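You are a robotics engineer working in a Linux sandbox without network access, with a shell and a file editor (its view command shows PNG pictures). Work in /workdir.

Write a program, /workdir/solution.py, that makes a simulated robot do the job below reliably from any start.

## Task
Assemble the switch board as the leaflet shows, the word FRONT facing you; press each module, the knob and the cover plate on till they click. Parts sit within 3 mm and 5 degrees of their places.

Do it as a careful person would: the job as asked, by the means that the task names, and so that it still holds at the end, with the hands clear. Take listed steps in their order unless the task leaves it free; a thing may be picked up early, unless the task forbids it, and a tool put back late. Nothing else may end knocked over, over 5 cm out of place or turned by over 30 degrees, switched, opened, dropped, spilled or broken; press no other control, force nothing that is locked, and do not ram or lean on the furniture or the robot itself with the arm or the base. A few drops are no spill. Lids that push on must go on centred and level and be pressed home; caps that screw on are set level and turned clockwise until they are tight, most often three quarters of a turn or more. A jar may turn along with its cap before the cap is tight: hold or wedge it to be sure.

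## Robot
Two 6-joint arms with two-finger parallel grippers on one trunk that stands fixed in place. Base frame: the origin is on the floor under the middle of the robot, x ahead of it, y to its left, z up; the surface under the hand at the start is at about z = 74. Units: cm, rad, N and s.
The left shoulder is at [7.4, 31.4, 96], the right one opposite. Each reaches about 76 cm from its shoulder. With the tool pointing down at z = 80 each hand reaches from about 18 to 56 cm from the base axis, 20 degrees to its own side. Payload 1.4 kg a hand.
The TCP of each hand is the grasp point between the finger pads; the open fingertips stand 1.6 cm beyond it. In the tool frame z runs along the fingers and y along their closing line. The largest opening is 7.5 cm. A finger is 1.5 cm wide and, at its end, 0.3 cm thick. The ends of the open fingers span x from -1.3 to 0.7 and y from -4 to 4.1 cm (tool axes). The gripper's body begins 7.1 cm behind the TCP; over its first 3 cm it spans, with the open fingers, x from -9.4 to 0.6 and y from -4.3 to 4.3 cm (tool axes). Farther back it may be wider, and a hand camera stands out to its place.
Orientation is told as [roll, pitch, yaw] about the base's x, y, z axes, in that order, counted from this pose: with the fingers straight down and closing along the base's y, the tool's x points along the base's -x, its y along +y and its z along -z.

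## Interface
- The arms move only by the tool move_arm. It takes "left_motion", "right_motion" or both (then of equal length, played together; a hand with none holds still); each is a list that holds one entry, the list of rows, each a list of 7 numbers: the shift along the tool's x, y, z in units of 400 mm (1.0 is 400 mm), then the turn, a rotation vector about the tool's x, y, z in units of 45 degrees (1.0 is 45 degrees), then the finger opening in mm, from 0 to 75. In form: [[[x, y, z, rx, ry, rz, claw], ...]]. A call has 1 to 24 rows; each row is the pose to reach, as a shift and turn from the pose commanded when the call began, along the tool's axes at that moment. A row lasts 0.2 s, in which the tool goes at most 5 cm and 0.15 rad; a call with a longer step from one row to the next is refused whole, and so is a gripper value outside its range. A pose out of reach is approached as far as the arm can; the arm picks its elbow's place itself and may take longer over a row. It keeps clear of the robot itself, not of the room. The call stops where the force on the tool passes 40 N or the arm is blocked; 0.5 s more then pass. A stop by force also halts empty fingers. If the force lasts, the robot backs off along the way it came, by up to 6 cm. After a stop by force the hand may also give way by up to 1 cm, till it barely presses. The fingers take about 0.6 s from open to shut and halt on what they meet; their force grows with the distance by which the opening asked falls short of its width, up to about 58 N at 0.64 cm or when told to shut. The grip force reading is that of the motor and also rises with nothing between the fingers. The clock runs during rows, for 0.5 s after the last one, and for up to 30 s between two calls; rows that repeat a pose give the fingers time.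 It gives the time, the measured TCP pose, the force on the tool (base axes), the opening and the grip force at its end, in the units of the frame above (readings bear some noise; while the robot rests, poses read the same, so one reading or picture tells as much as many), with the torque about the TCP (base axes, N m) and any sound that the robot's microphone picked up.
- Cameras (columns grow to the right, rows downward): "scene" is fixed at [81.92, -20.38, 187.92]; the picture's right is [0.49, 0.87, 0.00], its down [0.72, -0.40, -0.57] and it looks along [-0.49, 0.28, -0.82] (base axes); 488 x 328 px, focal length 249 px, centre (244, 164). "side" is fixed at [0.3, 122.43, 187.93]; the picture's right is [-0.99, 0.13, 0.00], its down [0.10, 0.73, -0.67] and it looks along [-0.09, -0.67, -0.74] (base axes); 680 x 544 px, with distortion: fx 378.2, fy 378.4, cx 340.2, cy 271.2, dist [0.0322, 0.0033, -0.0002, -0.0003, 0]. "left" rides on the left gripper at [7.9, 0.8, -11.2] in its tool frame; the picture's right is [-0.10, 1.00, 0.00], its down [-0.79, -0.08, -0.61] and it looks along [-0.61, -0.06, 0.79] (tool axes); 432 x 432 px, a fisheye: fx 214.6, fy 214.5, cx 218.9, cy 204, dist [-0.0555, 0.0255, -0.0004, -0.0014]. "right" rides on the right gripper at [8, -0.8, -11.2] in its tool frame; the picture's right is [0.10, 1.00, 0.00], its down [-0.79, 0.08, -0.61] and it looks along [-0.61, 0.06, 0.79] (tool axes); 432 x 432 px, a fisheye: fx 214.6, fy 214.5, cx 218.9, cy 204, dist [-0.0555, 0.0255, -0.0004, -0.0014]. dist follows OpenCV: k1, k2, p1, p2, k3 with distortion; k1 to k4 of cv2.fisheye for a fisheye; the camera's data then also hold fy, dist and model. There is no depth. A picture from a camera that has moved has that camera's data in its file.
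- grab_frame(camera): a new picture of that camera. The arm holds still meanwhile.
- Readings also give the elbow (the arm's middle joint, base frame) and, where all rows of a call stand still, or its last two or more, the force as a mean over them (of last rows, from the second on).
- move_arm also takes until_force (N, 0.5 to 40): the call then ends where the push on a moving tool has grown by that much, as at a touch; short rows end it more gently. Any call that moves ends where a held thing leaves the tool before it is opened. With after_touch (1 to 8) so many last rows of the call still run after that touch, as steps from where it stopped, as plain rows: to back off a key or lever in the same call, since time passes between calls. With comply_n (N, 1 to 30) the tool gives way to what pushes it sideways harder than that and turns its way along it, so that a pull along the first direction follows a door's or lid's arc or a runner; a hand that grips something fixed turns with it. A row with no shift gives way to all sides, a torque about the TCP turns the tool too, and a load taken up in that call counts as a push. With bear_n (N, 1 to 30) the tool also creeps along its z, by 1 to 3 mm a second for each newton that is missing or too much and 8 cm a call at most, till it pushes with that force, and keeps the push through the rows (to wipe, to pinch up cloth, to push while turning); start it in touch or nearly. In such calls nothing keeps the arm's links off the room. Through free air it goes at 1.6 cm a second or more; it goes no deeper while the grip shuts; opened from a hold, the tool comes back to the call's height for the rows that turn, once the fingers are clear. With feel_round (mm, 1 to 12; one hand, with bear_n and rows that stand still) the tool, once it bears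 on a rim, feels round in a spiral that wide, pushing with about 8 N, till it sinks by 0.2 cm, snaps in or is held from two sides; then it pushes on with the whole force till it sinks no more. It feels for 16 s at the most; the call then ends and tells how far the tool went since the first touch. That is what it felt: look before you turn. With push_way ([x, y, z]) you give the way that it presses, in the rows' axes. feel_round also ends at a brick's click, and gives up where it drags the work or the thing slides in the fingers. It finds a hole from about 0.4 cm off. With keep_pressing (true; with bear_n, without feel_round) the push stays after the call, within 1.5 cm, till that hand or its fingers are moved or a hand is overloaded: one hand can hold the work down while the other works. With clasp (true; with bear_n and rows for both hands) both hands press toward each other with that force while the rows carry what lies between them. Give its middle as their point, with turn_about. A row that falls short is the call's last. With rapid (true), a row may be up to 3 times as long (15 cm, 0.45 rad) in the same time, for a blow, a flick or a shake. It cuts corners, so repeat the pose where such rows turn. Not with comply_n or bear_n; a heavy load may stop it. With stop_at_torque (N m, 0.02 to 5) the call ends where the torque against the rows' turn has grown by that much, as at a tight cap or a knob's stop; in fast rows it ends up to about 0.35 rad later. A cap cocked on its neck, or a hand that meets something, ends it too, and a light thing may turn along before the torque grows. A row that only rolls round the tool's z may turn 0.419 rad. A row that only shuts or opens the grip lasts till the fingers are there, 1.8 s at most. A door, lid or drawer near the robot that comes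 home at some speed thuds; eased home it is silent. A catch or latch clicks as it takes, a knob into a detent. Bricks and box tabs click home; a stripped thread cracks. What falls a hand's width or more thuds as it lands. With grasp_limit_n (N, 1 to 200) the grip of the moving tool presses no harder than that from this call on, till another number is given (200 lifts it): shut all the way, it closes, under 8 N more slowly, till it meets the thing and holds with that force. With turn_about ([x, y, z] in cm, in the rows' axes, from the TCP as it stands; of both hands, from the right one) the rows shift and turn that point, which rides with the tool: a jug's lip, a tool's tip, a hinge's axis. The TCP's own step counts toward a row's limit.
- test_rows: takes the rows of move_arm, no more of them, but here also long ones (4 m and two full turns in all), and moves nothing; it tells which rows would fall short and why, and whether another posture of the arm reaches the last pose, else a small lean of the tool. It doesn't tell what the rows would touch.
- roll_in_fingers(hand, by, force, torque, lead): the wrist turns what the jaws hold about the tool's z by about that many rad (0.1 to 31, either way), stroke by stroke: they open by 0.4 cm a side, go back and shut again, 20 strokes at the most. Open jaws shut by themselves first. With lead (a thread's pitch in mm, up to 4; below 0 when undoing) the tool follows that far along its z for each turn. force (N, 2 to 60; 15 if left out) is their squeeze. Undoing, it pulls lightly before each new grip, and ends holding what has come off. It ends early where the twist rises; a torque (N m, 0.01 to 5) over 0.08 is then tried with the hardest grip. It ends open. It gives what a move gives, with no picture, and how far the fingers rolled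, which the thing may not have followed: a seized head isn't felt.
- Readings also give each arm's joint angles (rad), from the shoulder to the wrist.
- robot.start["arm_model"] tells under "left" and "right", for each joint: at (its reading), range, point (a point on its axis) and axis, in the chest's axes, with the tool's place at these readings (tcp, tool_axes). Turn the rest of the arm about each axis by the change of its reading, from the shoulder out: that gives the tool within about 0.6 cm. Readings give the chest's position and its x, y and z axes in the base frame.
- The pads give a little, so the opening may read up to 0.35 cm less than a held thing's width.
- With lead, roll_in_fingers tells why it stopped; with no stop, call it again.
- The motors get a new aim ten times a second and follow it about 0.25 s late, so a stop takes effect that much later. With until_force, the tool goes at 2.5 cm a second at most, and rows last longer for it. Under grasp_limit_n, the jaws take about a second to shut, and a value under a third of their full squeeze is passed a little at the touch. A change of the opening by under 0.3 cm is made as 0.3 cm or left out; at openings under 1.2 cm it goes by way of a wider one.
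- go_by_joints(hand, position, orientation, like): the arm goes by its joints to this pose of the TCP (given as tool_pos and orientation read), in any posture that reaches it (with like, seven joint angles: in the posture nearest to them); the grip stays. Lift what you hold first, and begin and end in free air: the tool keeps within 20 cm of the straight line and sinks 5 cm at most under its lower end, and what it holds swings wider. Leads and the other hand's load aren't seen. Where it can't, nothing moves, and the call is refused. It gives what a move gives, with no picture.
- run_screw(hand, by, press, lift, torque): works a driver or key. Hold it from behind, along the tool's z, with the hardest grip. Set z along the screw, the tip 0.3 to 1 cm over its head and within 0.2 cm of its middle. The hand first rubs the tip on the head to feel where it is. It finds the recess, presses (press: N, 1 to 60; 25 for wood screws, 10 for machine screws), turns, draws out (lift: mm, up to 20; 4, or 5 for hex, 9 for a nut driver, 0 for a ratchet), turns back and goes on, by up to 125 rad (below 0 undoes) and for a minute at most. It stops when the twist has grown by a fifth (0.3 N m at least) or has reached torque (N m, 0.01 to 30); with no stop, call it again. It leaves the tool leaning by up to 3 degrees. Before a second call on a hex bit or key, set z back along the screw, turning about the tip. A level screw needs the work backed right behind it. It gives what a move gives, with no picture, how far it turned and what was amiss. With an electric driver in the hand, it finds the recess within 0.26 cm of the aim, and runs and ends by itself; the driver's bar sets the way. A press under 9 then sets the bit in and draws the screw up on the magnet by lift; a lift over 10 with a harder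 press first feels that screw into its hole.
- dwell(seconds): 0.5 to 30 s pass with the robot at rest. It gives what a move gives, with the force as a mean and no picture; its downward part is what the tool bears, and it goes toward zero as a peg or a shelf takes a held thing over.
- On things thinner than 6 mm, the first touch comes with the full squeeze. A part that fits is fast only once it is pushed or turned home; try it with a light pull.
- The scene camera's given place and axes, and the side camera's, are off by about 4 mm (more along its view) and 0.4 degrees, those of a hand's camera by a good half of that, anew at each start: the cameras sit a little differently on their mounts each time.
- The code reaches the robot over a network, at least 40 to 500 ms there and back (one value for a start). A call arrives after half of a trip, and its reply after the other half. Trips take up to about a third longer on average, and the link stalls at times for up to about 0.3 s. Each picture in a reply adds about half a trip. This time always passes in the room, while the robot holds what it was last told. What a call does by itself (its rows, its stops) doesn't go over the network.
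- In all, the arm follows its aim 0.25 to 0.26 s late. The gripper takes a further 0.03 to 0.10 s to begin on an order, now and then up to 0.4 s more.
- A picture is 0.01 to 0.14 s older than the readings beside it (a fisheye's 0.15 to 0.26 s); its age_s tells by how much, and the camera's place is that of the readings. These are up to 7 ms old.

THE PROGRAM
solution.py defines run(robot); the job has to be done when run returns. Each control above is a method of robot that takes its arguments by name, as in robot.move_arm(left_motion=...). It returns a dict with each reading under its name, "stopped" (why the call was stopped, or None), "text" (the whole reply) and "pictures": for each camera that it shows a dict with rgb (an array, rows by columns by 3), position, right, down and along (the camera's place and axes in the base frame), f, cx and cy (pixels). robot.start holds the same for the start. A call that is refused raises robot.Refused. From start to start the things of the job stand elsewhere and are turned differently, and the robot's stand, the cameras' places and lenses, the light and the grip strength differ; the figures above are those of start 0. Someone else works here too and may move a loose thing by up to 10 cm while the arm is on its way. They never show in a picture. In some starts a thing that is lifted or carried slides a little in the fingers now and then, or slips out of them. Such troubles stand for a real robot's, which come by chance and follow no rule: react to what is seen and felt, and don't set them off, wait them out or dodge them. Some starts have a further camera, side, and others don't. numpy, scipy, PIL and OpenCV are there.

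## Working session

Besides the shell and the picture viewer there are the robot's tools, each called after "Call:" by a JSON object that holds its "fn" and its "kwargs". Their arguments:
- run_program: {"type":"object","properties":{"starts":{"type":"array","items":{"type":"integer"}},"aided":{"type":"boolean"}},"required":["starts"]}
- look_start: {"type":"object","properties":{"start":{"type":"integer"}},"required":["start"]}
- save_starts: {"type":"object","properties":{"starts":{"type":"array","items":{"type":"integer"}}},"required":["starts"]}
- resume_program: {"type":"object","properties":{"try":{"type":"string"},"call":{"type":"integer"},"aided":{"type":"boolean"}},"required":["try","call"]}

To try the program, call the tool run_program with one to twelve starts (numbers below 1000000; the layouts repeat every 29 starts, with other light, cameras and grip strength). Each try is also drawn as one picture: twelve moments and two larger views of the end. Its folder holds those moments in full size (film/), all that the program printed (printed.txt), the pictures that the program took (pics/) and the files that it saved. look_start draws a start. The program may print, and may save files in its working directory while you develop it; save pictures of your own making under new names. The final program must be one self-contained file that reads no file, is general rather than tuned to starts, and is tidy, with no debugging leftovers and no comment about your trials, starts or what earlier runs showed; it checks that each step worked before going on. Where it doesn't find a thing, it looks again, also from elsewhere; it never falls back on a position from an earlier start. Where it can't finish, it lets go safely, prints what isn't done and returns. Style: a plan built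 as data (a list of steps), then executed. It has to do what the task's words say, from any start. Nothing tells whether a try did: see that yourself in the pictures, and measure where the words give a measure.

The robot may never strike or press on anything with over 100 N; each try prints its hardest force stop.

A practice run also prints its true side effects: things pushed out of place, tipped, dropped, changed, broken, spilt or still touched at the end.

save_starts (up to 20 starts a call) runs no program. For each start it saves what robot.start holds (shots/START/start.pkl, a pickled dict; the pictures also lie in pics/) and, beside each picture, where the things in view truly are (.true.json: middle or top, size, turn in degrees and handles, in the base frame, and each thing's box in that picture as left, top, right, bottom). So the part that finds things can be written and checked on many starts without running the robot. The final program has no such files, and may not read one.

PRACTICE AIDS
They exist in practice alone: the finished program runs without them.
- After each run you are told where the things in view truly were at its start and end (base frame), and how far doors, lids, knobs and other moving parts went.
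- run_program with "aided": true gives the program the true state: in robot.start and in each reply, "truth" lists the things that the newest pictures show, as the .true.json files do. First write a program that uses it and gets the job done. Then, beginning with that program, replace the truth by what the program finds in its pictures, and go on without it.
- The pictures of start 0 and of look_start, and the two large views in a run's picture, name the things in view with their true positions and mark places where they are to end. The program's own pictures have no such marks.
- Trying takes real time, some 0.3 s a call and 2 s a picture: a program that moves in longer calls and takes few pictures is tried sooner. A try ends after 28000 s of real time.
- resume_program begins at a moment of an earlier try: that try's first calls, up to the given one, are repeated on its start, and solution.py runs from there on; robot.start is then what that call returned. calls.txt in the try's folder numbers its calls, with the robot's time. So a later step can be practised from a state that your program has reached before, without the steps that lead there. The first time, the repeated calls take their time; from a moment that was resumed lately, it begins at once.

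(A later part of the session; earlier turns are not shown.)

```bash
cd /workdir && cat src/f1_bench.py src/g_job.py
```

```text
# ---------------------------------------------------------------- handling things

def last_holds(kind, depth):
    """The holds from straight above in which a thing can be fitted."""
    hold = hold_of(kind.grips[0], 1, 0, depth)
    return [hold._replace(tool=pose(about(Z, 360 * n / kind.symmetry)) @ hold.tool) for n in range(kind.symmetry)]


class Bench(Watch):
    """Takes things up and sets them down."""

    def __init__(self, robot, kinds):
        super().__init__(robot, kinds)
        self.way_back, self.seated, self.misses = None, None, []

    @property
    def board(self):
        if not self.known(FRAME):
            raise Trouble("the frame is not where it was")
        return self.known(FRAME)[0]

    def clicked(self):
        """Whether a click was heard since the last thing was mounted."""
        return self.left.clicks + self.right.clicks > 0

    def near_edge(self, y):
        """How far out the table is free of trays, to either side of a y."""
        points = [apply(tray.pose, tray.shape.points) for tray in self.things if tray.kind in TRAYS]
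        return min((x for x, side, _ in itertools.chain(*points) if abs(side - y) < 10), default=math.inf)

    def spots(self, kind):
        """Places on the table where a thing may be set down to be taken anew."""
        ys, distance = {FRAME: ((3, 10, -4), 11), COVER: ((-28, -34), 11)}.get(kind, ((30, 37, 23, 44, 50), 8.5))
        spots = [(min(self.near_edge(y) - distance, 34), y) for y in ys]
        return [spot for spot in spots if not self.missing() or self.lost_at is None or reach2d(spot, self.lost_at) > 6]

    def plan(self, things, arms, levels, **ending):
        """The thing that is easiest to take and its first move, or None."""
        for margins in levels:
            routers = [Router(thing.kind, self.others(thing), arms, margins, self.misses, **ending) for thing in things]
            for spot in (None, *self.spots(things[0].kind)):
                moves = [(thing, move) for thing, router in zip(things, routers)
                         if (move := router.first_move(thing.pose, spot))]
                if moves:
                    return max(moves, key=lambda entry: entry[1].merit)
        return None

    def make_room(self, thing):
        """A part near a thing and the move that takes it out of the way, or None."""
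        parts = [(thing.shape.distance(apply(inverse(thing.pose), part.middle)), part)
                 for part in self.others(thing) if part.kind in PARTS]
        for distance, part in sorted(parts, key=lambda entry: entry[0]):
            for margins, spot in itertools.product(MARGINS, self.spots(part.kind)[::-1]):
                if distance < 7 and reach2d(spot, thing.middle) > thing.shape.radius + 9:
                    router = Router(part.kind, self.others(part), [self.left], margins, self.misses)
                    stations = [(station, 0) for rest in part.kind.rests for station in router.stations(rest, spot)]
                    if stations and (move := router.best_move(part.pose, stations)):
                        return part, move
        return None

    def take(self, kind, arms, **ending):
        """Move a thing on, grasp by grasp, till it rests at the goal or is held in one of the last holds."""
        for _ in range(8):
            things = self.find(kind)
            planned = (self.plan(things, arms, MARGINS, **ending) or self.make_room(things[0])
                       or self.plan(things, arms, [GRAZING], **ending))
            if not planned:
                self.survey(LOOKOUTS[:2])
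                raise Trouble(f"there is no way to take the {kind.name}")
            thing, move = planned
            if self.pick(thing, move):
                if move.target is None:
                    return
                self.put(move.arm, move.target, move.opening)
                if move.target is ending.get("goal"):
                    return
        raise Trouble(f"the {kind.name} could not be got hold of")

    def pick(self, thing, move):
        """Grasp a thing and lift it; tells whether that worked."""
        arm, planned, hold = move.arm, thing.pose, move.hold.tool

        def still_there():
            return thing in self.things and np.less(apart(thing.pose, planned), (1.2, 12)).all()

        arm.opening = move.opening
        self.travel(arm, shifted(planned @ hold, HOVER * Z))
        view = self.look(arm)
        if still_there():
            self.identify(view, thing)
        if not still_there():
            return False
        arm.move(shifted(thing.pose @ hold, 3.2 * Z))
        self.look(arm)
        if not still_there():
            arm.rise(HOVER)
            return False
        arm.go_on(thing.pose @ hold)
        self.look(arm)
        if apart(arm.tool, thing.pose @ hold)[0] > 0.25 and still_there():
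            arm.move(thing.pose @ hold, shake=0.8)
            self.look(arm)
        askew = difference(inverse(thing.pose @ hold) @ arm.tool, np.eye(4))
        arm.set_fingers(0)
        if abs(arm.gap + 0.06 - move.hold.width) > 0.22 or thing not in self.things:
            self.misses.append(arm.tool)
            arm.set_fingers(move.opening)
            arm.rise(HOVER)
            self.look(arm)
            return False
        self.in_hand = inverse(hold @ nudged(np.eye(4), askew * (1, 0, 1, 0, 1, 0)))
        self.held, self.way_back, thing.slack = thing, (thing.pose, move.opening), IN_HAND
        arm.rise(HOVER)
        self.look(arm)
        return True

    def release(self, arm, opening):
        self.held.pose = arm.tool @ self.in_hand
        arm.ease_off()
        arm.set_fingers(opening)
        self.held.slack, self.held = ANYHOW, None

    def put(self, arm, place, opening):
        thing = self.held
        self.travel(arm, shifted(place, 3.5 * Z) @ inverse(self.in_hand))
        self.look(arm)
        if place is not self.way_back[0] and not keeps_clear(thing.at(place), self.others(thing), 0):
            raise Trouble(f"the place for the {thing.kind.name} is not free")
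        arm.move(shifted(place, -0.35 * Z) @ inverse(self.in_hand), pace=0.3)
        self.release(arm, opening)
        thing.slack, thing.pose = RESTING, shifted(place, (thing.pose - place)[:3, 3] * (1, 1, 0))
        arm.rise(HOVER)
        self.look(arm)

    def mount(self, thing, place):
        """From now on a thing is a part of the board, at a place in the board's frame."""
        board, offset = self.board, place[:3, 3]
        solids = [solid for solid in board.shape.solids
                  if not (solid.paint == SHADE and np.all((offset > solid.low)[:2] & (offset < solid.high)[:2]))]
        solids += [solid._replace(low=offset + solid.low, high=offset + solid.high)
                   for solid in thing.shape.solids if offset[2] + solid.high[2] > FRAME_TOP + 0.1]
        board.shape = self.board_shape = Shape(solids, 0.35)
        self.things, self.seated = self.others(thing), None
        self.expected[thing.kind] -= 1
        self.misses, self.left.clicks, self.right.clicks = [], 0, 0

    def recover(self):
        """After trouble: get the hand clear, and put back what it still holds."""
        arm = self.busy
        if arm:
            arm.rise(HOVER)
            self.check_grip(arm)
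        if self.held:
            self.put(arm, *self.way_back)

# ---------------------------------------------------------------- the job

Step = namedtuple("Step", "skill kind place")
PRESS_FORCES = (10, 17, 22, 26, 30, 34, 38, 42, 46)
FRONT_FACING = -90
ATTEMPTS = 4


def on_frame(x, y, height):
    return pose(None, (x, y, FRAME_TOP + height))


def set_frame(bench, step):
    """Bring the frame within easy reach of both hands, the word FRONT toward the robot."""
    frame = bench.find(FRAME)[0]
    goals = [pose(about(Z, FRONT_FACING), (min(bench.near_edge(y) - 8.8, 34), y, TABLE)) for y in (3, 0, 6, -3, 9)]
    goal = max(goals, key=lambda goal: (keeps_clear(frame.at(goal), bench.others(frame)), goal[0, 3] > 30))
    for _ in range(3):
        if np.less(apart(bench.find(FRAME)[0].pose, goal), (2.5, 3.0)).all():
            return
        bench.take(FRAME, [bench.left, bench.right], goal=goal)
    raise Trouble("the frame won't stay in its place")


def fetch(bench, kind, arms, depth):
    """Get a thing into the first arm's hand, held from straight above."""
    holds = last_holds(kind, depth)
    bench.take(kind, arms, last_holds=holds)
    nearest = min(holds, key=lambda hold: apart(hold.tool, inverse(bench.in_hand))[1])
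    bench.in_hand = bench.in_hand @ nearest.tool @ inverse(holds[0].tool)


def hover(bench, arm, place):
    """Carry the held thing to a pose over the board, and make sure that the board is still there."""
    for _ in range(3):
        planned = bench.find(FRAME)[0].pose
        bench.travel(arm, planned @ place @ inverse(bench.in_hand))
        view = bench.look(arm)
        if bench.known(FRAME) and support(view, [bench.board], bench.others(bench.board))[1][0] < 0.62:
            bench.identify(view, bench.board)
        if bench.known(FRAME) and np.less(apart(bench.board.pose, planned), (1.5, 6)).all():
            return
    raise Trouble("the frame keeps moving")


def seat_module(bench, step):
    """Set one corner of a module into its slot, lead it against the walls and stand it up."""
    arm, inward = bench.left, -np.sign(step.place[1, 3])
    corner = np.array(step.kind.shape.solids[0].high) * (1, inward, 0)

    def leaning(share, x, y, z):
        rotation = about(Y, (7 if step.kind in SQUARE_MODULES else 12) * share) @ about(X, -6 * inward * share)
        return step.place @ pose(rotation, corner + (0.075 + x, inward * (0.06 + y), BODY + z) - rotation @ corner)

    def tool(*where):
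        return bench.board.pose @ leaning(*where) @ inverse(bench.in_hand)

    fetch(bench, step.kind, [arm, bench.right], 0.8)
    hover(bench, arm, leaning(1, -0.2, -0.4, 2.2))
    for push in (0.35, 0.5, 0.65):
        arm.move(tool(1, -0.2, -0.4, 0.9))
        bench.look(arm, trust_grip=True)
        arm.go_on(tool(1, -0.2, -0.4, 0.25))
        bench.look(arm, trust_grip=True)
        arm.go_on(tool(1, -0.2, -0.4, -0.4), tool(1, push, push, -0.6), tool(0, push, push, -0.9), tool(0, -0.075, -0.06, -1.3),
                  pace=0.12)
        bench.look(arm, trust_grip=True)
        if off_place(bench, bench.held, step)[2] < BODY - 0.35:
            return let_go(bench, arm, 5.7)
        arm.rise(2.5)
        bench.look(arm)
    raise Trouble(f"the {step.kind.name} won't go into its slot")


def seat_knob(bench, step):
    """Lower the knob over the regulator's shaft with a slight shake."""
    arm = bench.left

    def tool(x, y, z):
        return bench.board.pose @ shifted(step.place, (x, y, SHAFT + z)) @ inverse(bench.in_hand)

    fetch(bench, KNOB, [arm, bench.right], 0.3)
    hover(bench, arm, shifted(step.place, (SHAFT + 2) * Z))
    for x, y in ((0, 0), (0.2, 0), (-0.2, 0), (0, 0.2), (0, -0.2)):
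        for _ in range(2):
            arm.move(tool(x, y, 0.4), shake=0.8)
            bench.look(arm, trust_grip=True)
        arm.move(tool(x, y, -0.8), pace=0.1, shake=0.6)
        bench.look(arm, trust_grip=True)
        if off_place(bench, bench.held, step)[2] < SHAFT - 0.3:
            return let_go(bench, arm, 4.2)
        arm.rise(1.5)
    raise Trouble("the knob won't go onto its shaft")


def seat_cover(bench, step):
    """Dip the end of the cover that the camera sees over the modules, which then guide it as it is levelled."""
    arm = bench.right

    def tool(share, x, y, z):
        return bench.board.pose @ step.place @ pose(about(Y, -4.5 * share), (x, y, z)) @ inverse(bench.in_hand)

    fetch(bench, COVER, [arm], 0.1)
    hover(bench, arm, shifted(step.place, 4.5 * Z))
    for _ in range(3):
        for height in (3.4, 2.2):
            arm.move(tool(1, -0.15, 0, height), shake=0.8)
            bench.look(arm)
        arm.go_on(tool(1, -0.15, 0, 1.8))
        bench.look(arm)
        arm.move(tool(1, -0.15, 0, 0.9), tool(1, -0.15, 0.3, 0.8), tool(1, -0.15, -0.3, 0.7), tool(1, 0, 0, 0.6),
                 tool(0, 0, 0, 0.3), pace=0.1, shake=0.6)
        bench.look(arm)
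        off = off_place(bench, bench.held, step)
        if off[2] < 1.15 and np.abs(off[:2]).max() < 0.4:
            return let_go(bench, arm, 3.4)
        arm.rise(2.5)
    raise Trouble("the cover won't go over the modules")


def off_place(bench, thing, step):
    """How far a thing is from its place on the board."""
    return (inverse(bench.board.pose @ step.place) @ thing.pose)[:3, 3]


def let_go(bench, arm, opening):
    bench.seated = bench.held
    bench.release(arm, opening)
    arm.rise(2.6)


def fit_on(bench, step):
    """Seat a thing on the board, unless it sits there already, and press it on till it clicks."""
    seat, arm, height, gap = {KNOB: (seat_knob, bench.left, KNOB_TOP, 1.0), COVER: (seat_cover, bench.right, COVER_TOP, 1.0)
                              }.get(step.kind, (seat_module, bench.left, HEAD_TOP, 1.6))
    again = bench.seated is not None
    if not again:
        seat(bench, step)
    thing = bench.seated

    def top(x, y, z):
        return bench.board.pose @ step.place @ pose(FINGERS_DOWN, (x, y, height + FINGERTIP + z))

    if not bench.clicked():
        proud = off_place(bench, thing, step)[2]
        arm.set_fingers(gap)
        arm.move(top(0, 0, proud + 0.5), shake=0.5)
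        if again and step.kind is COVER:
            arm.move(*(top(*(about(Z, angle) @ X * 0.8)[:2], proud - 1.2) for angle in range(0, 721, 45)), pace=0.15)
        arm.press(top(0, 0, 0), PRESS_FORCES)
        arm.rise(4)
    if bench.clicked():
        thing.pose = bench.board.pose @ step.place
    bench.look(arm)
    if not bench.clicked():
        raise Trouble(f"the {step.kind.name} did not click")
    bench.mount(thing, step.place)


def module(kind, slot):
    column, row, _ = SLOTS[slot]
    return Step(fit_on, kind, on_frame(column * PITCH, row, -BODY))


PLAN = [
    Step(set_frame, FRAME, None),
    module(WHITE_SWITCH, 0), module(WHITE_SWITCH, 1), module(BLANK, 2), module(WHITE_SWITCH, 3),
    module(REGULATOR, 4),
    module(PILOT_LIGHT, 5), module(RED_SWITCH, 6),
    module(OUTLET, 7),
    module(WHITE_SWITCH, 8), module(BLANK, 9),
    Step(fit_on, KNOB, on_frame(2 * PITCH, BACK_ROW, HEAD_TOP - BODY + 0.1)),
    Step(fit_on, COVER, on_frame(0, 0, 0) @ pose(about(Z, 180))),
]


def carry_out(bench, step):
    """Try a step a few times; returns what went wrong last, or None."""
    for _ in range(ATTEMPTS):
        try:
            return step.skill(bench, step)
        except Trouble as trouble:
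            problem = trouble
        try:
            bench.recover()
        except Trouble as trouble:
            problem = trouble
    return problem


def run(robot):
    bench = Bench(robot, [step.kind for step in PLAN])
    bench.survey(LOOKOUTS[:4] + LOOKOUTS[6:8])
    for number, step in enumerate(PLAN):
        if problem := carry_out(bench, step):
            print(f"Stopped, as {problem}. Not done:", ", ".join(left.kind.name for left in PLAN[number:]))
            break
    else:
        print("The switch board is assembled.")
    bench.park(bench.busy)
```

```bash
cd /workdir && cat src/c0_view.py src/c1_fit.py src/c2_find.py
```

```text
# ---------------------------------------------------------------- pictures

FINGER = [(-0.7, 1.6, 0.3), (-2.1, 0.1, 0.8), (-3.5, -1.4, 1.35), (-5.3, -3.4, 2.6), (-9.6, -5.0, 3.0), (-9.6, -8, 3.0)]
FINGER_FRONT, FINGERTIP, PADS = 0.65, 1.6, (0, 0, 1.1)
GRIPPER_ROW, SIGHT = 268, 47.0

# For each paint: the share, mean and spread of its tones in light, shade and gloss, measured from the table's tone.
PAINT_TONES = {
    WHITE: [(0.76, (-0.31, 0.30, 0.65), (0.03, 0.035, 0.28)), (0.18, (-0.32, 0.29, 0.05), (0.035, 0.03, 0.26)),
            (0.06, (-0.2, 0.19, -0.1), (0.07, 0.06, 0.4))],
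    RED: [(0.74, (0.78, 0.23, -0.46), (0.12, 0.05, 0.38)), (0.26, (0.48, 0.30, -0.31), (0.18, 0.05, 0.5))],
    GREEN: [(0.9, (-1.15, -0.20, -0.15), (0.15, 0.07, 0.4)), (0.1, (-0.66, 0.10, 0.5), (0.16, 0.12, 0.35))],
    BLACK: [(0.5, (-0.32, 0.35, -0.52), (0.03, 0.033, 0.38)), (0.22, (-0.54, 0.39, -1.45), (0.15, 0.05, 0.33)),
            (0.2, (-0.13, 0.18, -1.2), (0.09, 0.07, 0.38)), (0.08, (-0.315, 0.335, 0.35), (0.02, 0.025, 0.35))],
    DARK: [(0.58, (-0.33, 0.36, -0.16), (0.03, 0.033, 0.32)), (0.24, (-0.41, 0.37, -1.15), (0.08, 0.05, 0.35)),
           (0.18, (-0.17, 0.23, -0.95), (0.07, 0.06, 0.3))],
    CREAM: [(0.92, (-0.28, 0.23, 0.76), (0.025, 0.033, 0.18)), (0.08, (-0.27, 0.19, 0.35), (0.03, 0.03, 0.2))],
    SHADE: [(0.75, (-0.24, 0.16, -0.22), (0.04, 0.04, 0.28)), (0.1, (-0.23, 0.13, -0.6), (0.05, 0.04, 0.32)),
            (0.15, (-0.11, 0.07, -0.22), (0.03, 0.03, 0.25))],
    TEAL: [(0.62, (-0.71, 0.40, -0.32), (0.06, 0.03, 0.25)), (0.26, (-0.54, 0.38, 0.01), (0.06, 0.03, 0.24)),
           (0.12, (-0.65, 0.37, -0.9), (0.12, 0.05, 0.28))],
    BROWN: [(0.8, (0.0, 0.01, -0.33), (0.04, 0.055, 0.22)), (0.2, (-0.12, 0.18, 0.1), (0.07, 0.07, 0.3))],
    WOOD: [(0.7, (0.02, -0.03, -0.12), (0.04, 0.07, 0.25)), (0.14, (-0.09, 0.16, 0.25), (0.04, 0.04, 0.18)),
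           (0.1, (-0.20, 0.27, 0.63), (0.04, 0.04, 0.2)), (0.06, (0.03, -0.03, -0.7), (0.045, 0.06, 0.28))],
}


def finger_sections(gap, side):
    """The corners of a finger's cross-sections, from its tip to its root."""
    return np.array([[(x, side * (gap / 2 + y), z) for x in (back, FINGER_FRONT) for y in (0, thickness)]
                     for back, z, thickness in FINGER])


def sample(image, pixels):
    pixels = pixels.astype(np.float32)
    return cv2.remap(image, pixels[..., 0], pixels[..., 1], cv2.INTER_LINEAR)


def tones(rgb):
    """Redness, blueness and brightness, all logarithmic."""
    levels = np.log(rgb + np.float32(6))
    return np.dstack([levels[..., 0] - levels[..., 1], levels[..., 2] - levels[..., 1], levels.mean(2)])


def wood_tone(picture):
    """The tone of the table in a picture: the measure for that camera's colours."""
    every = tones(picture["rgb"][:GRIPPER_ROW]).reshape(-1, 3)
    return np.median(every[(every[:, 0] > 0.15) & (every[:, 1] < -0.1)], axis=0)


def paint_odds(tone):
    """For each pixel, how likely each paint is, as a share of the likeliest one."""
    odds = np.full((*tone.shape[:2], len(PAINT_TONES)), 0.02, np.float32)
    for paint, clusters in PAINT_TONES.items():
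        for share, mean, spread in clusters:
            squares = np.square((tone - np.float32(mean)) / np.float32(spread)) @ np.ones(3, np.float32)
            odds[..., paint] += share / math.prod(spread) * np.exp(-0.5 * np.minimum(squares, 80))
    return odds / odds.max(2, keepdims=True)


def camera_reading(picture):
    return pose(square(np.array([picture["right"], picture["down"], picture["along"]]).T), picture["position"])


class View:
    """A picture of a hand's camera, and the true pose of that hand as far as it is known."""

    def __init__(self, picture, mount, tool, gap, wood):
        self.rgb = picture["rgb"]
        self.focus = np.array([picture["f"], picture["fy"]])
        self.centre = np.array([picture["cx"], picture["cy"]])
        self.lens = [*picture["dist"][::-1], 1]
        self.mount, self.tool = mount, tool
        self.image = cv2.GaussianBlur(self.rgb.astype(np.float32), (0, 0), 0.6)
        self.free = self.free_pixels(gap)
        self.odds = paint_odds(tones(self.image) - wood)
        self.scores = np.log(self.odds + 0.03) * self.free[..., None]

    @property
    def camera(self):
        return self.tool @ self.mount

    def project(self, points):
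        """The pixels of points in the camera's frame."""
        off_axis = np.hypot(points[..., 0], points[..., 1]) + 1e-9
        angle = np.arctan2(off_axis, points[..., 2])
        scale = angle * np.polyval(self.lens, angle ** 2) / off_axis
        return points[..., :2] * scale[..., None] * self.focus + self.centre

    def rays(self, pixels):
        offset = (pixels - self.centre) / self.focus
        angle = bent = np.linalg.norm(offset, axis=-1) + 1e-9
        for _ in range(3):
            angle = bent / np.polyval(self.lens, angle ** 2)
        return np.concatenate([offset * (np.sin(angle) / bent)[..., None], np.cos(angle)[..., None]], -1)

    def pixels(self, points):
        return self.project(apply(inverse(self.camera), points))

    def on_level(self, pixels, height):
        """Where the rays of pixels meet a level plane."""
        rays = self.rays(pixels) @ self.camera[:3, :3].T
        return self.camera[:3, 3] + rays * (height - self.camera[2, 3]) / np.minimum(rays[..., 2:], -1e-3)

    def free_pixels(self, gap):
        """The part of the picture that lies within the lens and beside the fingers."""
        free = np.zeros(self.rgb.shape[:2], np.uint8)
        cv2.circle(free, np.rint(self.centre).astype(int), 226, 1, -1)
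        free[:3] = free[GRIPPER_ROW:] = free[:, 0] = free[:, -1] = 0
        for side in (-1, 1):
            corners = np.rint(self.project(apply(inverse(self.mount), finger_sections(gap, side)))).astype(np.int32)
            for pair in zip(corners, corners[1:]):
                cv2.fillConvexPoly(free, cv2.convexHull(np.vstack(pair)), 0)
        return cv2.erode(free, np.ones((7, 7), np.uint8)).astype(np.float32)

    def fingers_aside(self, gap):
        """How far along their closing line the open fingers stand from where the camera's mount has them."""
        shifts, found = np.linspace(-0.8, 0.8, 65), []
        for side in (-1, 1):
            edge = np.linspace(*finger_sections(gap, side)[[0, 2], 0], 24)
            pixels = self.project(apply(inverse(self.mount), edge + shifts[:, None, None] * Y))
            contrast = np.linalg.norm(sample(self.image, pixels + (1, 0)) - sample(self.image, pixels - (1, 0)), axis=2)
            found.append(shifts[np.sqrt(contrast).sum(1).argmax()])
        return np.mean(found)

    def indices(self, pixels):
        column, row = np.moveaxis(np.clip(np.rint(pixels).astype(int), 0, len(self.free) - 1), -1, 0)
        return row, column

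    def shows(self, pixels):
        return self.free[self.indices(pixels)] > 0

    def share_in_sight(self, thing):
        points = apply(inverse(self.camera) @ thing.pose, thing.shape.points)
        return np.mean(self.shows(self.project(points)) & (np.linalg.norm(points, axis=1) < SIGHT))

    def overlooks(self, thing):
        """Whether the picture shows a thing well enough, and enough from above, to tell what it is."""
        return self.share_in_sight(thing) > 0.6 and unit(self.camera[:3, 3] - thing.middle)[2] > 0.5

    def gains(self, pixels, things):
        """How much better each paint would explain pixels than the things do, and how far off these are."""
        distance, _, paint, _ = self.cast(things, self.rays(pixels))
        row, column = self.indices(pixels)
        return self.scores[row, column] - self.scores[row, column, paint][:, None], distance

    def cast(self, things, rays):
        """For each ray: the distance, the thing, the paint and the face that it meets."""
        distance = np.full(len(rays), np.inf)
        who, paint, face = (np.full(len(rays), value) for value in (-1, WOOD, -1))
        for number, thing in enumerate(things):
            camera = inverse(thing.pose) @ self.camera
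            local, middle = rays @ camera[:3, :3].T, thing.shape.middle - camera[:3, 3]
            near = np.flatnonzero(middle @ middle - (local @ middle) ** 2 < thing.shape.radius ** 2)
            if len(near):
                length, solid, axis = thing.shape.cast(camera[:3, 3], local[near])
                first = length < distance[near]
                near, solid = near[first], solid[first]
                distance[near], who[near] = length[first], number
                paint[near], face[near] = thing.shape.paint[solid], axis[first]
        paint[(paint == CREAM) & (face != 2)] = SHADE
        return distance, who, paint, face

# ---------------------------------------------------------------- laying the things' edges on a picture

Edges = namedtuple("Edges", "owner points pixels normals before after")


def visible_edges(view, things, others=()):
    """The edge points of things that the picture should show, with the paints on their two sides."""
    owner = np.concatenate([np.full(len(thing.shape.points), number) for number, thing in enumerate(things)])
    points = np.vstack([thing.shape.points for thing in things])
    poses = [inverse(view.camera) @ thing.pose for thing in things]
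    seen = np.vstack([apply(place, thing.shape.points) for place, thing in zip(poses, things)])
    tangents = np.vstack([thing.shape.tangents @ place[:3, :3].T for place, thing in zip(poses, things)])
    pixels = view.project(seen)
    keep = view.shows(pixels) & (np.linalg.norm(seen, axis=1) < SIGHT)
    owner, points, seen, tangents, pixels = (column[keep] for column in (owner, points, seen, tangents, pixels))
    normals = unit(view.project(seen + 0.01 * tangents) - pixels)[:, ::-1] * (1, -1)
    rays = np.vstack([unit(seen), view.rays(pixels - 1.3 * normals), view.rays(pixels + 1.3 * normals)])
    distance, who, paint, face = (column.reshape(3, -1) for column in view.cast([*things, *others], rays))
    crease = (face[1] != face[2]) & (paint[1] <= DARK)
    keep = (distance[0] > np.linalg.norm(seen, axis=1) - 0.06) & ((paint[1] != paint[2]) | crease)
    keep &= (who[1] == owner) | (who[2] == owner)
    return Edges(*(column[keep] for column in (owner, points, pixels, normals, paint[1], paint[2])))


def find_edges(view, edges, reach):
    """Across each edge, the offset of the likeliest step in the picture, and how well it fits the paints."""
    offsets = np.arange(-reach - 0.5, reach + 0.51, 0.5)
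    line = edges.pixels[:, None] + edges.normals[:, None] * offsets[:, None]
    across, along = edges.normals[:, None], (edges.normals[:, ::-1] * (1, -1))[:, None]
    near, far = (sum(sample(view.image, line + side * across + shift * along) for shift in (-1.2, 0, 1.2)) / 3
                 for side in (-1, 1))
    contrast = np.linalg.norm(far - near, axis=2)
    worth = contrast / (contrast + 3 + 0.05 * (near + far).mean(2)) * np.exp(-0.5 * (offsets / reach) ** 2)
    for side, paint in ((-1, edges.before), (1, edges.after)):
        odds = [view.odds[(*view.indices(line + side * step * across), paint[:, None])] for step in (2, 3.2)]
        worth *= (0.1 + np.maximum(odds[0], 0.8 * odds[1])) ** 0.7
    worth = (worth * view.free[view.indices(line)])[:, 1:-1]
    worth *= (contrast[:, 1:-1] >= contrast[:, :-2]) & (contrast[:, 1:-1] > contrast[:, 2:])
    best, index = worth.argmax(1), np.arange(len(line))
    left, peak, right = (contrast[index, best + step] for step in range(3))
    between = np.clip(0.5 * (left - right) / np.minimum(left - 2 * peak + right, -1e-6), -1, 1)
    return offsets[best + 1] + 0.5 * between, worth[index, best]


def fit(view, things, hand_spread, reaches, others=()):
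    """Move the hand and the things till the edges match; returns how unsure the hand's pose is then."""
    expected_tool, expected = view.tool, [thing.pose for thing in things]
    size = 6 * (len(things) + 1)
    for reach in reaches:
        edges = visible_edges(view, things, others)
        if not len(edges.owner):
            return hand_spread
        offsets, worth = find_edges(view, edges, reach)
        targets, scale = edges.pixels + edges.normals * offsets[:, None], max(0.6, reach / 4)
        for _ in range(2):
            poses, to_camera = np.array([thing.pose for thing in things])[edges.owner], inverse(view.camera)
            points = np.einsum("nij,nj->ni", poses[:, :3, :3], edges.points) + poses[:, :3, 3]
            seen = view.project(apply(to_camera, points) + np.vstack([0 * X, 1e-3 * to_camera[:3, :3].T])[:, None])
            slope = ((seen[1:] - seen[0]) * edges.normals).sum(2).T * 1e3
            miss = ((targets - seen[0]) * edges.normals).sum(1)
            weight = 0.5 * worth / (1 + (miss / scale) ** 2) ** 2 / scale ** 2
            loose = np.array([thing.slack is not IN_HAND for thing in things])[edges.owner]
            rows = np.zeros((len(miss), len(things) + 1, 6))
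            rows[:, 0] = -np.c_[slope, np.cross(points - view.tool[:3, 3], slope)] * loose[:, None]
            rows[np.arange(len(miss)), edges.owner + 1] = np.c_[slope, np.cross(points - poses[:, :3, 3], slope)]
            rows = rows.reshape(-1, size)
            priors = block_diag(np.linalg.inv(hand_spread), *(stiffness(thing, view, reach) for thing in things))
            drift = np.concatenate([difference(view.tool, expected_tool),
                                    *(difference(thing.pose, place) for thing, place in zip(things, expected))])
            normal = rows.T @ (rows * weight[:, None]) + priors
            step = np.linalg.solve(normal, rows.T @ (weight * miss) - priors @ drift).reshape(-1, 6)
            moved = nudged(view.tool, step[0])
            carried, view.tool = moved @ inverse(view.tool), moved
            for number, thing in enumerate(things):
                thing.pose = nudged(thing.pose, step[number + 1])
                if thing.slack is IN_HAND:
                    thing.pose, expected[number] = carried @ thing.pose, carried @ expected[number]
    return np.linalg.inv(normal)[:6, :6]


def stiffness(thing, view, reach):
    """How firmly a thing keeps its pose; in the wide first rounds the scene moves as one."""
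    if thing.slack is IN_HAND:
        at_pads = np.kron(np.eye(2), view.tool[:3, :3].T)
        at_pads[:3, 3:] = np.cross(apply(view.tool, PADS) - thing.pose[:3, 3], view.tool[:3, :3].T)
        return at_pads.T / np.square(thing.slack) @ at_pads
    together = thing.slack is RESTING and reach > 8
    return np.diag(1 / np.square(np.minimum(thing.slack, (0.06, 0.06, 1, 1, 1, 0.015)) if together else thing.slack))

# ---------------------------------------------------------------- finding things

Search = namedtuple("Search", "kinds paints height cell span step")
SEARCHES = [Search(TRAYS, [TEAL], 0.6, 0.5, 8, 4), Search([FRAME], [CREAM], FRAME_TOP, 0.35, 6, 5),
            Search([COVER], [BROWN], COVER_TOP, 0.35, 6, 4),
            Search(PARTS, [WHITE, RED, GREEN, BLACK, DARK], 1.6, 0.17, 2.4, 15)]
LEAST_SUPPORT = {**dict.fromkeys(PARTS, 0.38), **dict.fromkeys(TRAYS, 0.03), BLANK: 0.24, KNOB: 0.24, COVER: 0.3, FRAME: 0.44}
SEARCH_FOR = {kind: search for search in SEARCHES for kind in search.kinds}
WORK_AREA = np.array([(18, -58), (72, 56)])
HAND_KNOWN = np.eye(6) * 1e-10
WIDE_FIT, CLOSE_FIT = (14, 10, 6, 4, 3, 2.5), (6, 4, 3, 2.5)


def support(view, things, others=()):
    """For each thing: how many points of its edges should show, and how well the picture bears them out."""
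    edges = visible_edges(view, things, others)
    worth = find_edges(view, edges, 2)[1] if len(edges.owner) else []
    counts = np.bincount(edges.owner, minlength=len(things))
    return counts, np.bincount(edges.owner, worth, len(things)) / np.maximum(counts, 1)


def gain(view, thing, others):
    """How much better a thing explains the pixels that it covers than what would be there without it; and their count."""
    outline_pixels = view.pixels(apply(thing.pose, thing.shape.points))
    low, high = np.clip([outline_pixels.min(0) - 1, outline_pixels.max(0) + 2], 0, len(view.free)).astype(int)
    stride = 1 + int((high - low).max() / 70)
    pixels = np.mgrid[low[0]:high[0]:stride, low[1]:high[1]:stride].reshape(2, -1).T
    gains, behind = view.gains(pixels, others)
    distance, _, paint, _ = view.cast([thing], view.rays(pixels))
    shown = np.flatnonzero((distance < behind) & view.shows(pixels))
    return gains[shown, paint[shown]].sum() * stride ** 2, len(shown) * stride ** 2


def rating(view, thing, others):
    """How well a thing fits the picture, and whether that is good enough to believe in it."""
    (total, area), (_, (supported,)) = gain(view, thing, others), support(view, [thing], others)
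    usual = any(rest[2] @ thing.pose[2, :3] > 0.9 for rest in thing.kind.rests[:thing.kind.usual_rests])
    believable = total > 0.6 * area and supported > LEAST_SUPPORT[thing.kind] + (0.07 if usual else 0.12)
    return max(total, 0) * (supported + 0.1) * (1 if usual else 0.75), believable


def kinds_under(spot, things):
    return [thing.kind for thing in things if thing.slack is not IN_HAND and
            np.less(np.abs(apply(inverse(thing.pose), (*spot[:2], thing.pose[2, 3]))[:2]), thing.shape.bounds[1, :2]).all()]


def floor_under(spot, kind, others):
    """The height of what a thing would rest on at a spot."""
    heights = {MODULE_TRAY: TRAY_FLOOR, COVER_TRAY: RAILS, FRAME: FRAME_TOP} if kind in (COVER, *PARTS) else {}
    return TABLE + max((heights.get(under, 0) for under in kinds_under(spot, others)), default=0)


def ways_of_lying(kind):
    """The rests that differ in look, and for each the turn after which the outline repeats."""
    period = 90 if kind in SQUARE_MODULES else 360 // kind.symmetry
    return [(rest, period if abs(rest[2, 2]) > 0.9 else 360) for rest in kind.rests if rest[2, :2].sum() < 0.1]


def guesses(view, search, models, others, spot):
    """Slide each model over the picture round a spot, in all its ways of lying; the best fits come first."""
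    floor = floor_under(spot, models[0].kind, others)
    inner = int(1.25 * max(model.shape.radius for model in models) / search.cell) + 3
    slide = int(search.span / search.cell)
    steps = search.cell * np.arange(-inner - slide, inner + slide + 1)
    grid = np.stack(np.meshgrid(spot[0] + steps, spot[1] + steps, floor + search.height), -1)[:, :, 0]
    gains, distance = view.gains(view.pixels(grid).reshape(-1, 2), others)
    hidden = distance.reshape(grid.shape[:2]) < np.linalg.norm(grid - view.camera[:3, 3], axis=2) - 1.5
    gains = np.ascontiguousarray(gains.T.reshape(-1, *hidden.shape) * ~hidden)
    rays = unit(apply(inverse(view.camera), grid[slide:-slide, slide:-slide].reshape(-1, 3)))
    found = []
    for model in models:
        for rest, period in ways_of_lying(model.kind):
            for yaw in range(0, period, search.step):
                guess = model.at(resting(model.kind, about(Z, yaw) @ rest, spot, floor))
                _, who, paint, _ = (column.reshape(2 * inner + 1, -1) for column in view.cast([guess], rays))
                totals = sum(cv2.matchTemplate(gains[one], np.float32((paint == one) & (who == 0)), cv2.TM_CCORR)
                             for one in np.unique(paint[who == 0]))
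                _, total, _, place = cv2.minMaxLoc(totals)
                guess.pose = shifted(guess.pose, search.cell * (np.r_[place, slide] - slide))
                found.append((total, guess))
    return [guess for _, guess in sorted(found, key=lambda entry: -entry[0])]


def twins(thing):
    """The poses in which a thing looks the same."""
    count = 4 if thing.kind is REGULATOR else thing.kind.symmetry
    return [thing.pose @ pose(about(Z, 360 * n / count)) for n in range(count)]


def alike(a, b):
    """Whether two guesses come to the same thing in much the same pose."""
    return a.kind is b.kind and any(np.less(apart(twin, b.pose), (1.5, 25)).all() for twin in twins(a))


def mark_contrast(view, thing):
    """How dark the faintest of the marks on a module's face is against its surroundings."""
    marks = (thing.shape.low + thing.shape.high)[2:] * (0.5, 0.5, 0) + HEAD_TOP * Z
    ring = np.array([about(Z, angle) @ X for angle in range(0, 360, 45)])
    inside, around = (sample(view.image, view.pixels(apply(thing.pose, marks[:, None] + radius * ring))).mean(2)
                      for radius in (0.13, 0.7))
    return (1 - inside.min(1) / (1 + np.median(around, axis=1))).min()


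def by_its_marks(view, thing):
    """A square module as what its face shows it to be."""
    if thing.kind not in SQUARE_MODULES or thing.pose[2, 2] < 0.9:
        return thing
    variants = [Thing(OUTLET, thing.pose @ pose(about(Z, yaw))) for yaw in range(0, 360, 90)]
    variants.append(max((Thing(REGULATOR, variant.pose) for variant in variants), key=lambda one: one.pose[0, 1]))
    return max(variants, key=lambda variant: mark_contrast(view, variant))


def recognise(view, models, others, spot, tries=8):
    """The thing that lies at a spot, or None."""
    tried, rated = [], []
    for guess in guesses(view, SEARCH_FOR[models[0].kind], models, others, spot):
        if any(alike(guess, other) for other in tried):
            continue
        tried.append(guess.at(guess.pose))
        guess.pose = resting(guess.kind, guess.pose[:3, :3], guess.middle, floor_under(guess.middle, guess.kind, others))
        fit(view, [guess], HAND_KNOWN, CLOSE_FIT, others)
        rated.append((*rating(view, guess, others), guess))
        if len(tried) == tries:
            break
    _, believable, best = max(rated, key=lambda entry: entry[0])
    return by_its_marks(view, best) if believable else None


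def odd_spots(view, search, things):
    """Where the picture has patches of the sought paints that the things don't account for; large ones first."""
    pixels = np.mgrid[0:view.free.shape[1]:2, 0:GRIPPER_ROW:2].T
    gains, distance = (column.reshape(*pixels.shape[:2], -1) for column in view.gains(pixels.reshape(-1, 2), things))
    descent = view.rays(pixels) @ view.camera[2, :3]
    behind = view.camera[2, 3] + np.minimum(distance, 1e3) * descent[..., None]
    places = view.on_level(pixels, np.clip(behind, TABLE, TABLE + FRAME_TOP) + search.height)
    distance = np.linalg.norm(places - view.camera[:3, 3], axis=2)
    odd = (gains[..., search.paints].max(2) > 2) & (distance < SIGHT)
    odd &= (places[..., :2] > WORK_AREA[0]).all(2) & (places[..., :2] < WORK_AREA[1]).all(2)
    odd = cv2.morphologyEx(odd.astype(np.uint8), cv2.MORPH_OPEN, np.ones((3, 3), np.uint8))
    areas, points = (2 * distance[odd > 0] / view.focus[0]) ** 2, places[odd > 0]
    spots, radius = [], search.kinds[0].shape.radius
    while len(points):
        centres = points[::1 + len(points) // 400]
        near = np.linalg.norm(centres[:, None] - points, axis=2) < 0.75 * radius
        best = near[(near @ areas).argmax()]
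        if areas[best].sum() < 0.25 * radius ** 2:
            break
        spots.append(np.average(points[best], 0, areas[best]))
        left = np.linalg.norm(points - spots[-1], axis=1) > radius
        areas, points = areas[left], points[left]
    return spots


def align(view, things, others, hand_spread, wide):
    """Fit the hand and the things to a picture; where that fails from afar, start anew from other poses of the hand.

    Things that the picture doesn't bear out stay as they were and are returned, with the hand's new spread."""
    tool, poses, tries = view.tool, [thing.pose for thing in things], []
    reaches = WIDE_FIT if wide else CLOSE_FIT

    def start_from(change):
        view.tool = nudged(tool, change)
        for thing, place in zip(things, poses):
            thing.pose = view.tool @ inverse(tool) @ place if thing.slack is IN_HAND else place

    for shift in (0 * X, X, -X, Y, -Y) if wide else (0 * X,):
        change = np.r_[1.6 * shift, 0 * Z]
        start_from(change)
        spread = fit(view, things, hand_spread, reaches, others)
        counts, supports = support(view, things, others)
        weak = np.array([supported < LEAST_SUPPORT[thing.kind] and thing.slack is not IN_HAND
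                         for thing, supported in zip(things, supports)])
        if not weak.any() and not tries:
            return [], spread
        tries.append((counts @ supports * (0.7 if tries else 1), change, weak))
        if counts @ weak < 0.4 * counts.sum():
            break
    _, change, weak = max(tries, key=lambda entry: entry[0])
    doubted, trusted = ([thing for thing, bad in zip(things, weak) if bad == which] for which in (True, False))
    start_from(change)
    return doubted, fit(view, trusted, hand_spread, reaches, [*others, *doubted]) if trusted else hand_spread
```

```bash
cd /workdir && for f in dev/ed.py dev/spy.py dev/resume.py dev/x1.py dev/plantest.py lg.sh; do echo "=== $f"; cat $f; done; ls; ls runs 2>/dev/null | tail -12; nproc
```

```text
=== dev/ed.py
def sub(name,old,new,count=1):
    import glob
    f=glob.glob(f'/workdir/src/{name}*.py')[0] if '/' not in name else '/workdir/'+name
    s=open(f).read(); assert old in s,(name,old[:60]); open(f,'w').write(s.replace(old,new) if count==0 else s.replace(old,new,count))
def cut(name,start,end,new):
    import glob
    f=glob.glob(f'/workdir/src/{name}*.py')[0] if '/' not in name else '/workdir/'+name
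    s=open(f).read(); a=s.index(start); b=s.index(end,a) if end else len(s); open(f,'w').write(s[:a]+new+s[b:])
=== dev/spy.py


import pickle,time
np.set_printoptions(suppress=True,precision=2,linewidth=200)
LOGF=open('log.txt','w'); REC=open('looks.pkl','wb'); SPY=[]; VERBOSE=[]
def log(*a): print('%4.0f'%SPY[0].clock,*a,file=LOGF,flush=True)
def extra(r): return [l for l in r['text'].split('\n') if not l.startswith(('left_','right_','chest','clock','truth','left joints','right joints','stops so far'))]
def six(M): return np.r_[M[:3,3],np.degrees(turn_vector(M[:3,:3]))]
class Spy:
    def __init__(s,robot): s.r=robot; s.start=robot.start; s.Refused=robot.Refused; s.truth=None; s.pic=None; s.clock=0; s.n=0; s.calls=0; SPY.append(s)
    def __getattr__(s,n):
        f=getattr(s.r,n)
        def g(**k):
            s.calls+=1; r=f(**k); s.clock=r.get('clock',s.clock)
            if n=='grab_frame': s.pic=r['pictures'][k['camera']]; s.truth=r.get('truth')
            if n=='grab_frame' and 'heard' in r['text']: log('   grab',extra(r))
            if n=='move_arm' and (extra(r) or r['stopped'] or VERBOSE): log('   call',s.calls,r['stopped'],[x[:230] for x in extra(r)],r[('left' if 'left_motion' in k else 'right')+'_ft_force'])
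            return r
        return g
def _state(things): return [(t.kind.name,t.pose.copy(),t.slack,None if t.shape is t.kind.shape else [tuple(x) for x in t.shape.solids]) for t in things]
def _wrap(cls,name,f):
    old=getattr(cls,name); setattr(cls,name,lambda *a,**k:f(old,*a,**k))
def _look(old,B,arm,trust_grip=False):
    S=SPY[0]; was=list(B.things); rec=dict(side=arm.side,mount=arm.mount,given=arm.given_mount,wood=arm.wood,tool=arm.tool,gap=arm.gap,before=_state(was),reading=arm.reading,errors=arm.errors.copy(),spread=arm.errors_spread.copy(),first=arm.local_error is None,trust=trust_grip,in_hand=B.in_hand,held=was.index(B.held) if B.held else None,expected={k.name:n for k,n in B.expected.items()})
    v=old(B,arm,trust_grip); pic=dict(S.pic); pic['rgb']=cv2.imencode('.png',pic['rgb'][:280])[1]
    rec.update(pic=pic,truth=S.truth,tool2=v.tool.copy(),after=_state(B.things),clock=S.clock,call=S.calls); pickle.dump(rec,REC); REC.flush()
    ch=['-%s%s'%(t.kind.name,t.middle[:2].round()) for t in was if t not in B.things]+['+%s%s'%(t.kind.name,t.middle[:2].round()) for t in B.things if t not in was]
    d=apart(rec['tool'],v.tool)
    if ch or d[0]>1 or d[1]>3: log('  look#%d'%S.n,'hand %.1f %.1f'%d,*ch)
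    S.n+=1; return v
_wrap(Watch,'look',_look)
def _pick(old,B,t,mv):
    log('pick?',t.kind.name,t.middle.round(1),'up',t.pose[2,:3].round(1),mv.arm.side,'tilt %.0f'%math.degrees(math.asin((t.pose@mv.hold.tool)[2,0])),'w',mv.hold.width,'open %.1f'%mv.opening,'merit %.1f'%mv.merit,'last' if mv.target is None else mv.target[:2,3],'#%d call %d'%(SPY[0].n,SPY[0].calls))
    ok=old(B,t,mv); log('   ',ok,mv.arm.gap,six(B.in_hand@mv.hold.tool) if ok else ''); return ok
_wrap(Bench,'pick',_pick)
def _recover(old,B):
    import sys; log('RECOVER #%d call %d'%(SPY[0].n,SPY[0].calls)); return old(B)
_wrap(Bench,'recover',_recover)
def _trouble(s,*a): log('TROUBLE',*a); Exception.__init__(s,*a)
Trouble.__init__=_trouble
def _press(old,arm,tool,forces):
    n=SPY[0].calls; r=old(arm,tool,forces); log('press',arm.clicks,SPY[0].calls-n-1,six(inverse(tool)@arm.tool)); return r
_wrap(Arm,'press',_press)
_off=off_place
def off_place(bench,thing,step):
    log('   off#%d'%(SPY[0].n-1),six(inverse(bench.board.pose@step.place)@thing.pose)); return _off(bench,thing,step)
def _mount(old,B,t,place):
    log('MOUNT',t.kind.name,six(inverse(B.board.pose@place)@t.pose),'board',six(B.board.pose)[[0,1,5]],'#%d call %d'%(SPY[0].n,SPY[0].calls)); return old(B,t,place)
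_wrap(Bench,'mount',_mount)
_run=run
def run(robot):
    t0=time.process_time(); _run(Spy(robot)); log('END cpu %.0f'%(time.process_time()-t0))
=== dev/resume.py

def restore(robot,run_name,index):
    """Bench as it was after look #index of an earlier run."""
    import glob,copy
    f=open(glob.glob(f'/workdir/runs/{run_name}*')[0]+'/looks.pkl','rb'); Ls=[]
    while len(Ls)<=index: Ls.append(pickle.load(f))
    now=robot.start; robot.start=pickle.load(open('/workdir/shots/1/start.pkl','rb'))
    B=Bench(robot,[s.kind for s in PLAN]); robot.start=now
    K={k.name:k for k in [*PARTS,*TRAYS,FRAME,COVER]}
    for arm in (B.left,B.right):
        l=[l for l in Ls if l['side']==arm.side][-1]
        arm.reply=now; arm.aim=arm.reading; arm.given_mount=l.get('given',l['mount']); arm.asides=[(arm.given_mount-l['mount'])[1,3]]; arm.wood=l['wood']; arm.errors=l['errors']; arm.errors_spread=l['spread']; arm.opening=arm.gap if arm.gap<7.2 else 7.5
    l=Ls[-1]; B.busy=getattr(B,l['side'])
    B.busy.local_error=None; B.busy.local_error=inverse(B.busy.tool)@l['tool2']
    for n,p,s,so in l['after']:
        t=Thing(K[n],p.copy(),[x for x in (RESTING,IN_HAND,ANYHOW,s) if x==s][0]); B.things.append(t)
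        if so: t.shape=B.board_shape=Shape([Solid(*x) for x in so],.35)
        if t.slack is IN_HAND: B.held=t; B.in_hand=inverse(l['tool2'])@p; B.busy.opening=0
    B.expected=Counter({K[n]:c for n,c in l['expected'].items()})
    return B
=== dev/x1.py

def run(robot):
    robot=Spy(robot); B=restore(robot,'023_start64',213)
    arm=B.right; step=PLAN[-1]; thing=B.known(COVER)[0]
    arm.aim_is_sure=False; arm.renew_aim()
    B.look(arm); off_place(B,thing,step)
    def at(x,y,z): return B.board.pose@step.place@pose(FINGERS_DOWN,(x,y,FINGERTIP+z))
    arm.set_fingers(0)
    for (ex,ey) in ((-9.4-.7,0),(0,8.5+.55),(0,-8.5-.55),(9.4+.7,0)):
        d=np.sign([ex,ey]); e=np.array([ex,ey])
        arm.move(at(*(e+1.5*d),4.5),pace=.8); arm.move(at(*(e+1.5*d),0),shake=.5)
        arm.move(at(*(e-.4*d),0),pace=.1,shake=.6); log('force',arm.reply['right_ft_force'])
        arm.move(at(*(e+1.5*d),0),at(*(e+1.5*d),4.5))
        B.look(arm); off_place(B,thing,step)
=== dev/plantest.py
exec(open('dev/load.py').read())
class R: pass
def tiltof(M): return round(math.degrees(math.asin(M[2,0])))
for st in map(int,sys.argv[1:]):
    r=R(); r.start=pickle.load(open(f'shots/{st}/start.pkl','rb')); B=Bench(r,[s.kind for s in PLAN])
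    B.things=from_truth(all_truth(st)); out=[]; t0=time.time()
    def route(kind,arms,**kw):
        o=''
        for k in range(8):
            p=B.plan(B.known(kind),arms,MARGINS,**kw) or B.make_room(B.known(kind)[0]) or B.plan(B.known(kind),arms,[GRAZING],**kw)
            if not p: return B.known(kind)[0],o+'FAIL'
            t,mv=p
            if t.kind is not kind: o+='(!%s%s)'%(t.kind.name,mv.target[:2,3].round())
            o+=f'{mv.arm.side[0]}{tiltof(t.pose@mv.hold.tool)}'+('!' if mv.merit<(10 if mv.target is not None else 5) else '')
            if mv.target is None: return t,o
            t.pose=mv.target
            if mv.target is kw.get('goal'): return t,o
        return t,o+'LOOP'
    fr=B.board
    goals=[pose(about(Z,-90),(min(B.near_edge(y)-8.8,34),y,TABLE)) for y in (3,0,6,-3,9)]
    goal=max(goals,key=lambda g:(keeps_clear(fr.at(g),B.others(fr)),g[0,3]>30))
    out.append('F%s:'%goal[:2,3].round()+route(FRAME,[B.left,B.right],goal=goal)[1])
    for s in PLAN[1:]:
        t,o=route(s.kind,[B.right] if s.kind is COVER else [B.left,B.right],last_holds=last_holds(s.kind,{KNOB:.3,COVER:.1}.get(s.kind,.8)))
        out.append(s.kind.name[:2]+':'+o); B.mount(t,s.place)
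    print(st,' '.join(o for o in out if '!' in o or 'FAIL' in o or 'LOOP' in o or ':r' in o and o[:2]!='co' or o[0]=='F'),'%.0fs'%(time.time()-t0),flush=True)
=== lg.sh
#!/bin/sh
# unusual lines of a log
for d in /workdir/runs/$1*; do echo "== $d"; grep -v -E "heard: snap|^ *[0-9]+ +(True|off#|press 1)" $d/log.txt | sed -E 's/ +/ /g; s/ (left )?tilt/ t/; s/ merit [0-9.]+//; s/white switch/W/g; s/ call [0-9]+$//; s/(MOUNT [a-zA-Z ]+)\[.*board/\1/' | grep -E "${2:-.}" | cut -c1-${3:-150}; done
dev
lg.sh
mk.sh
pics
runs
shots
solution.py
src
start0
tools.py
v
019_start30
020_start30
021_start60
021_start61
021_start62
021_start63
022_start61
023_start64
023_start80
023_start89
023_start91
024_start64
2
```

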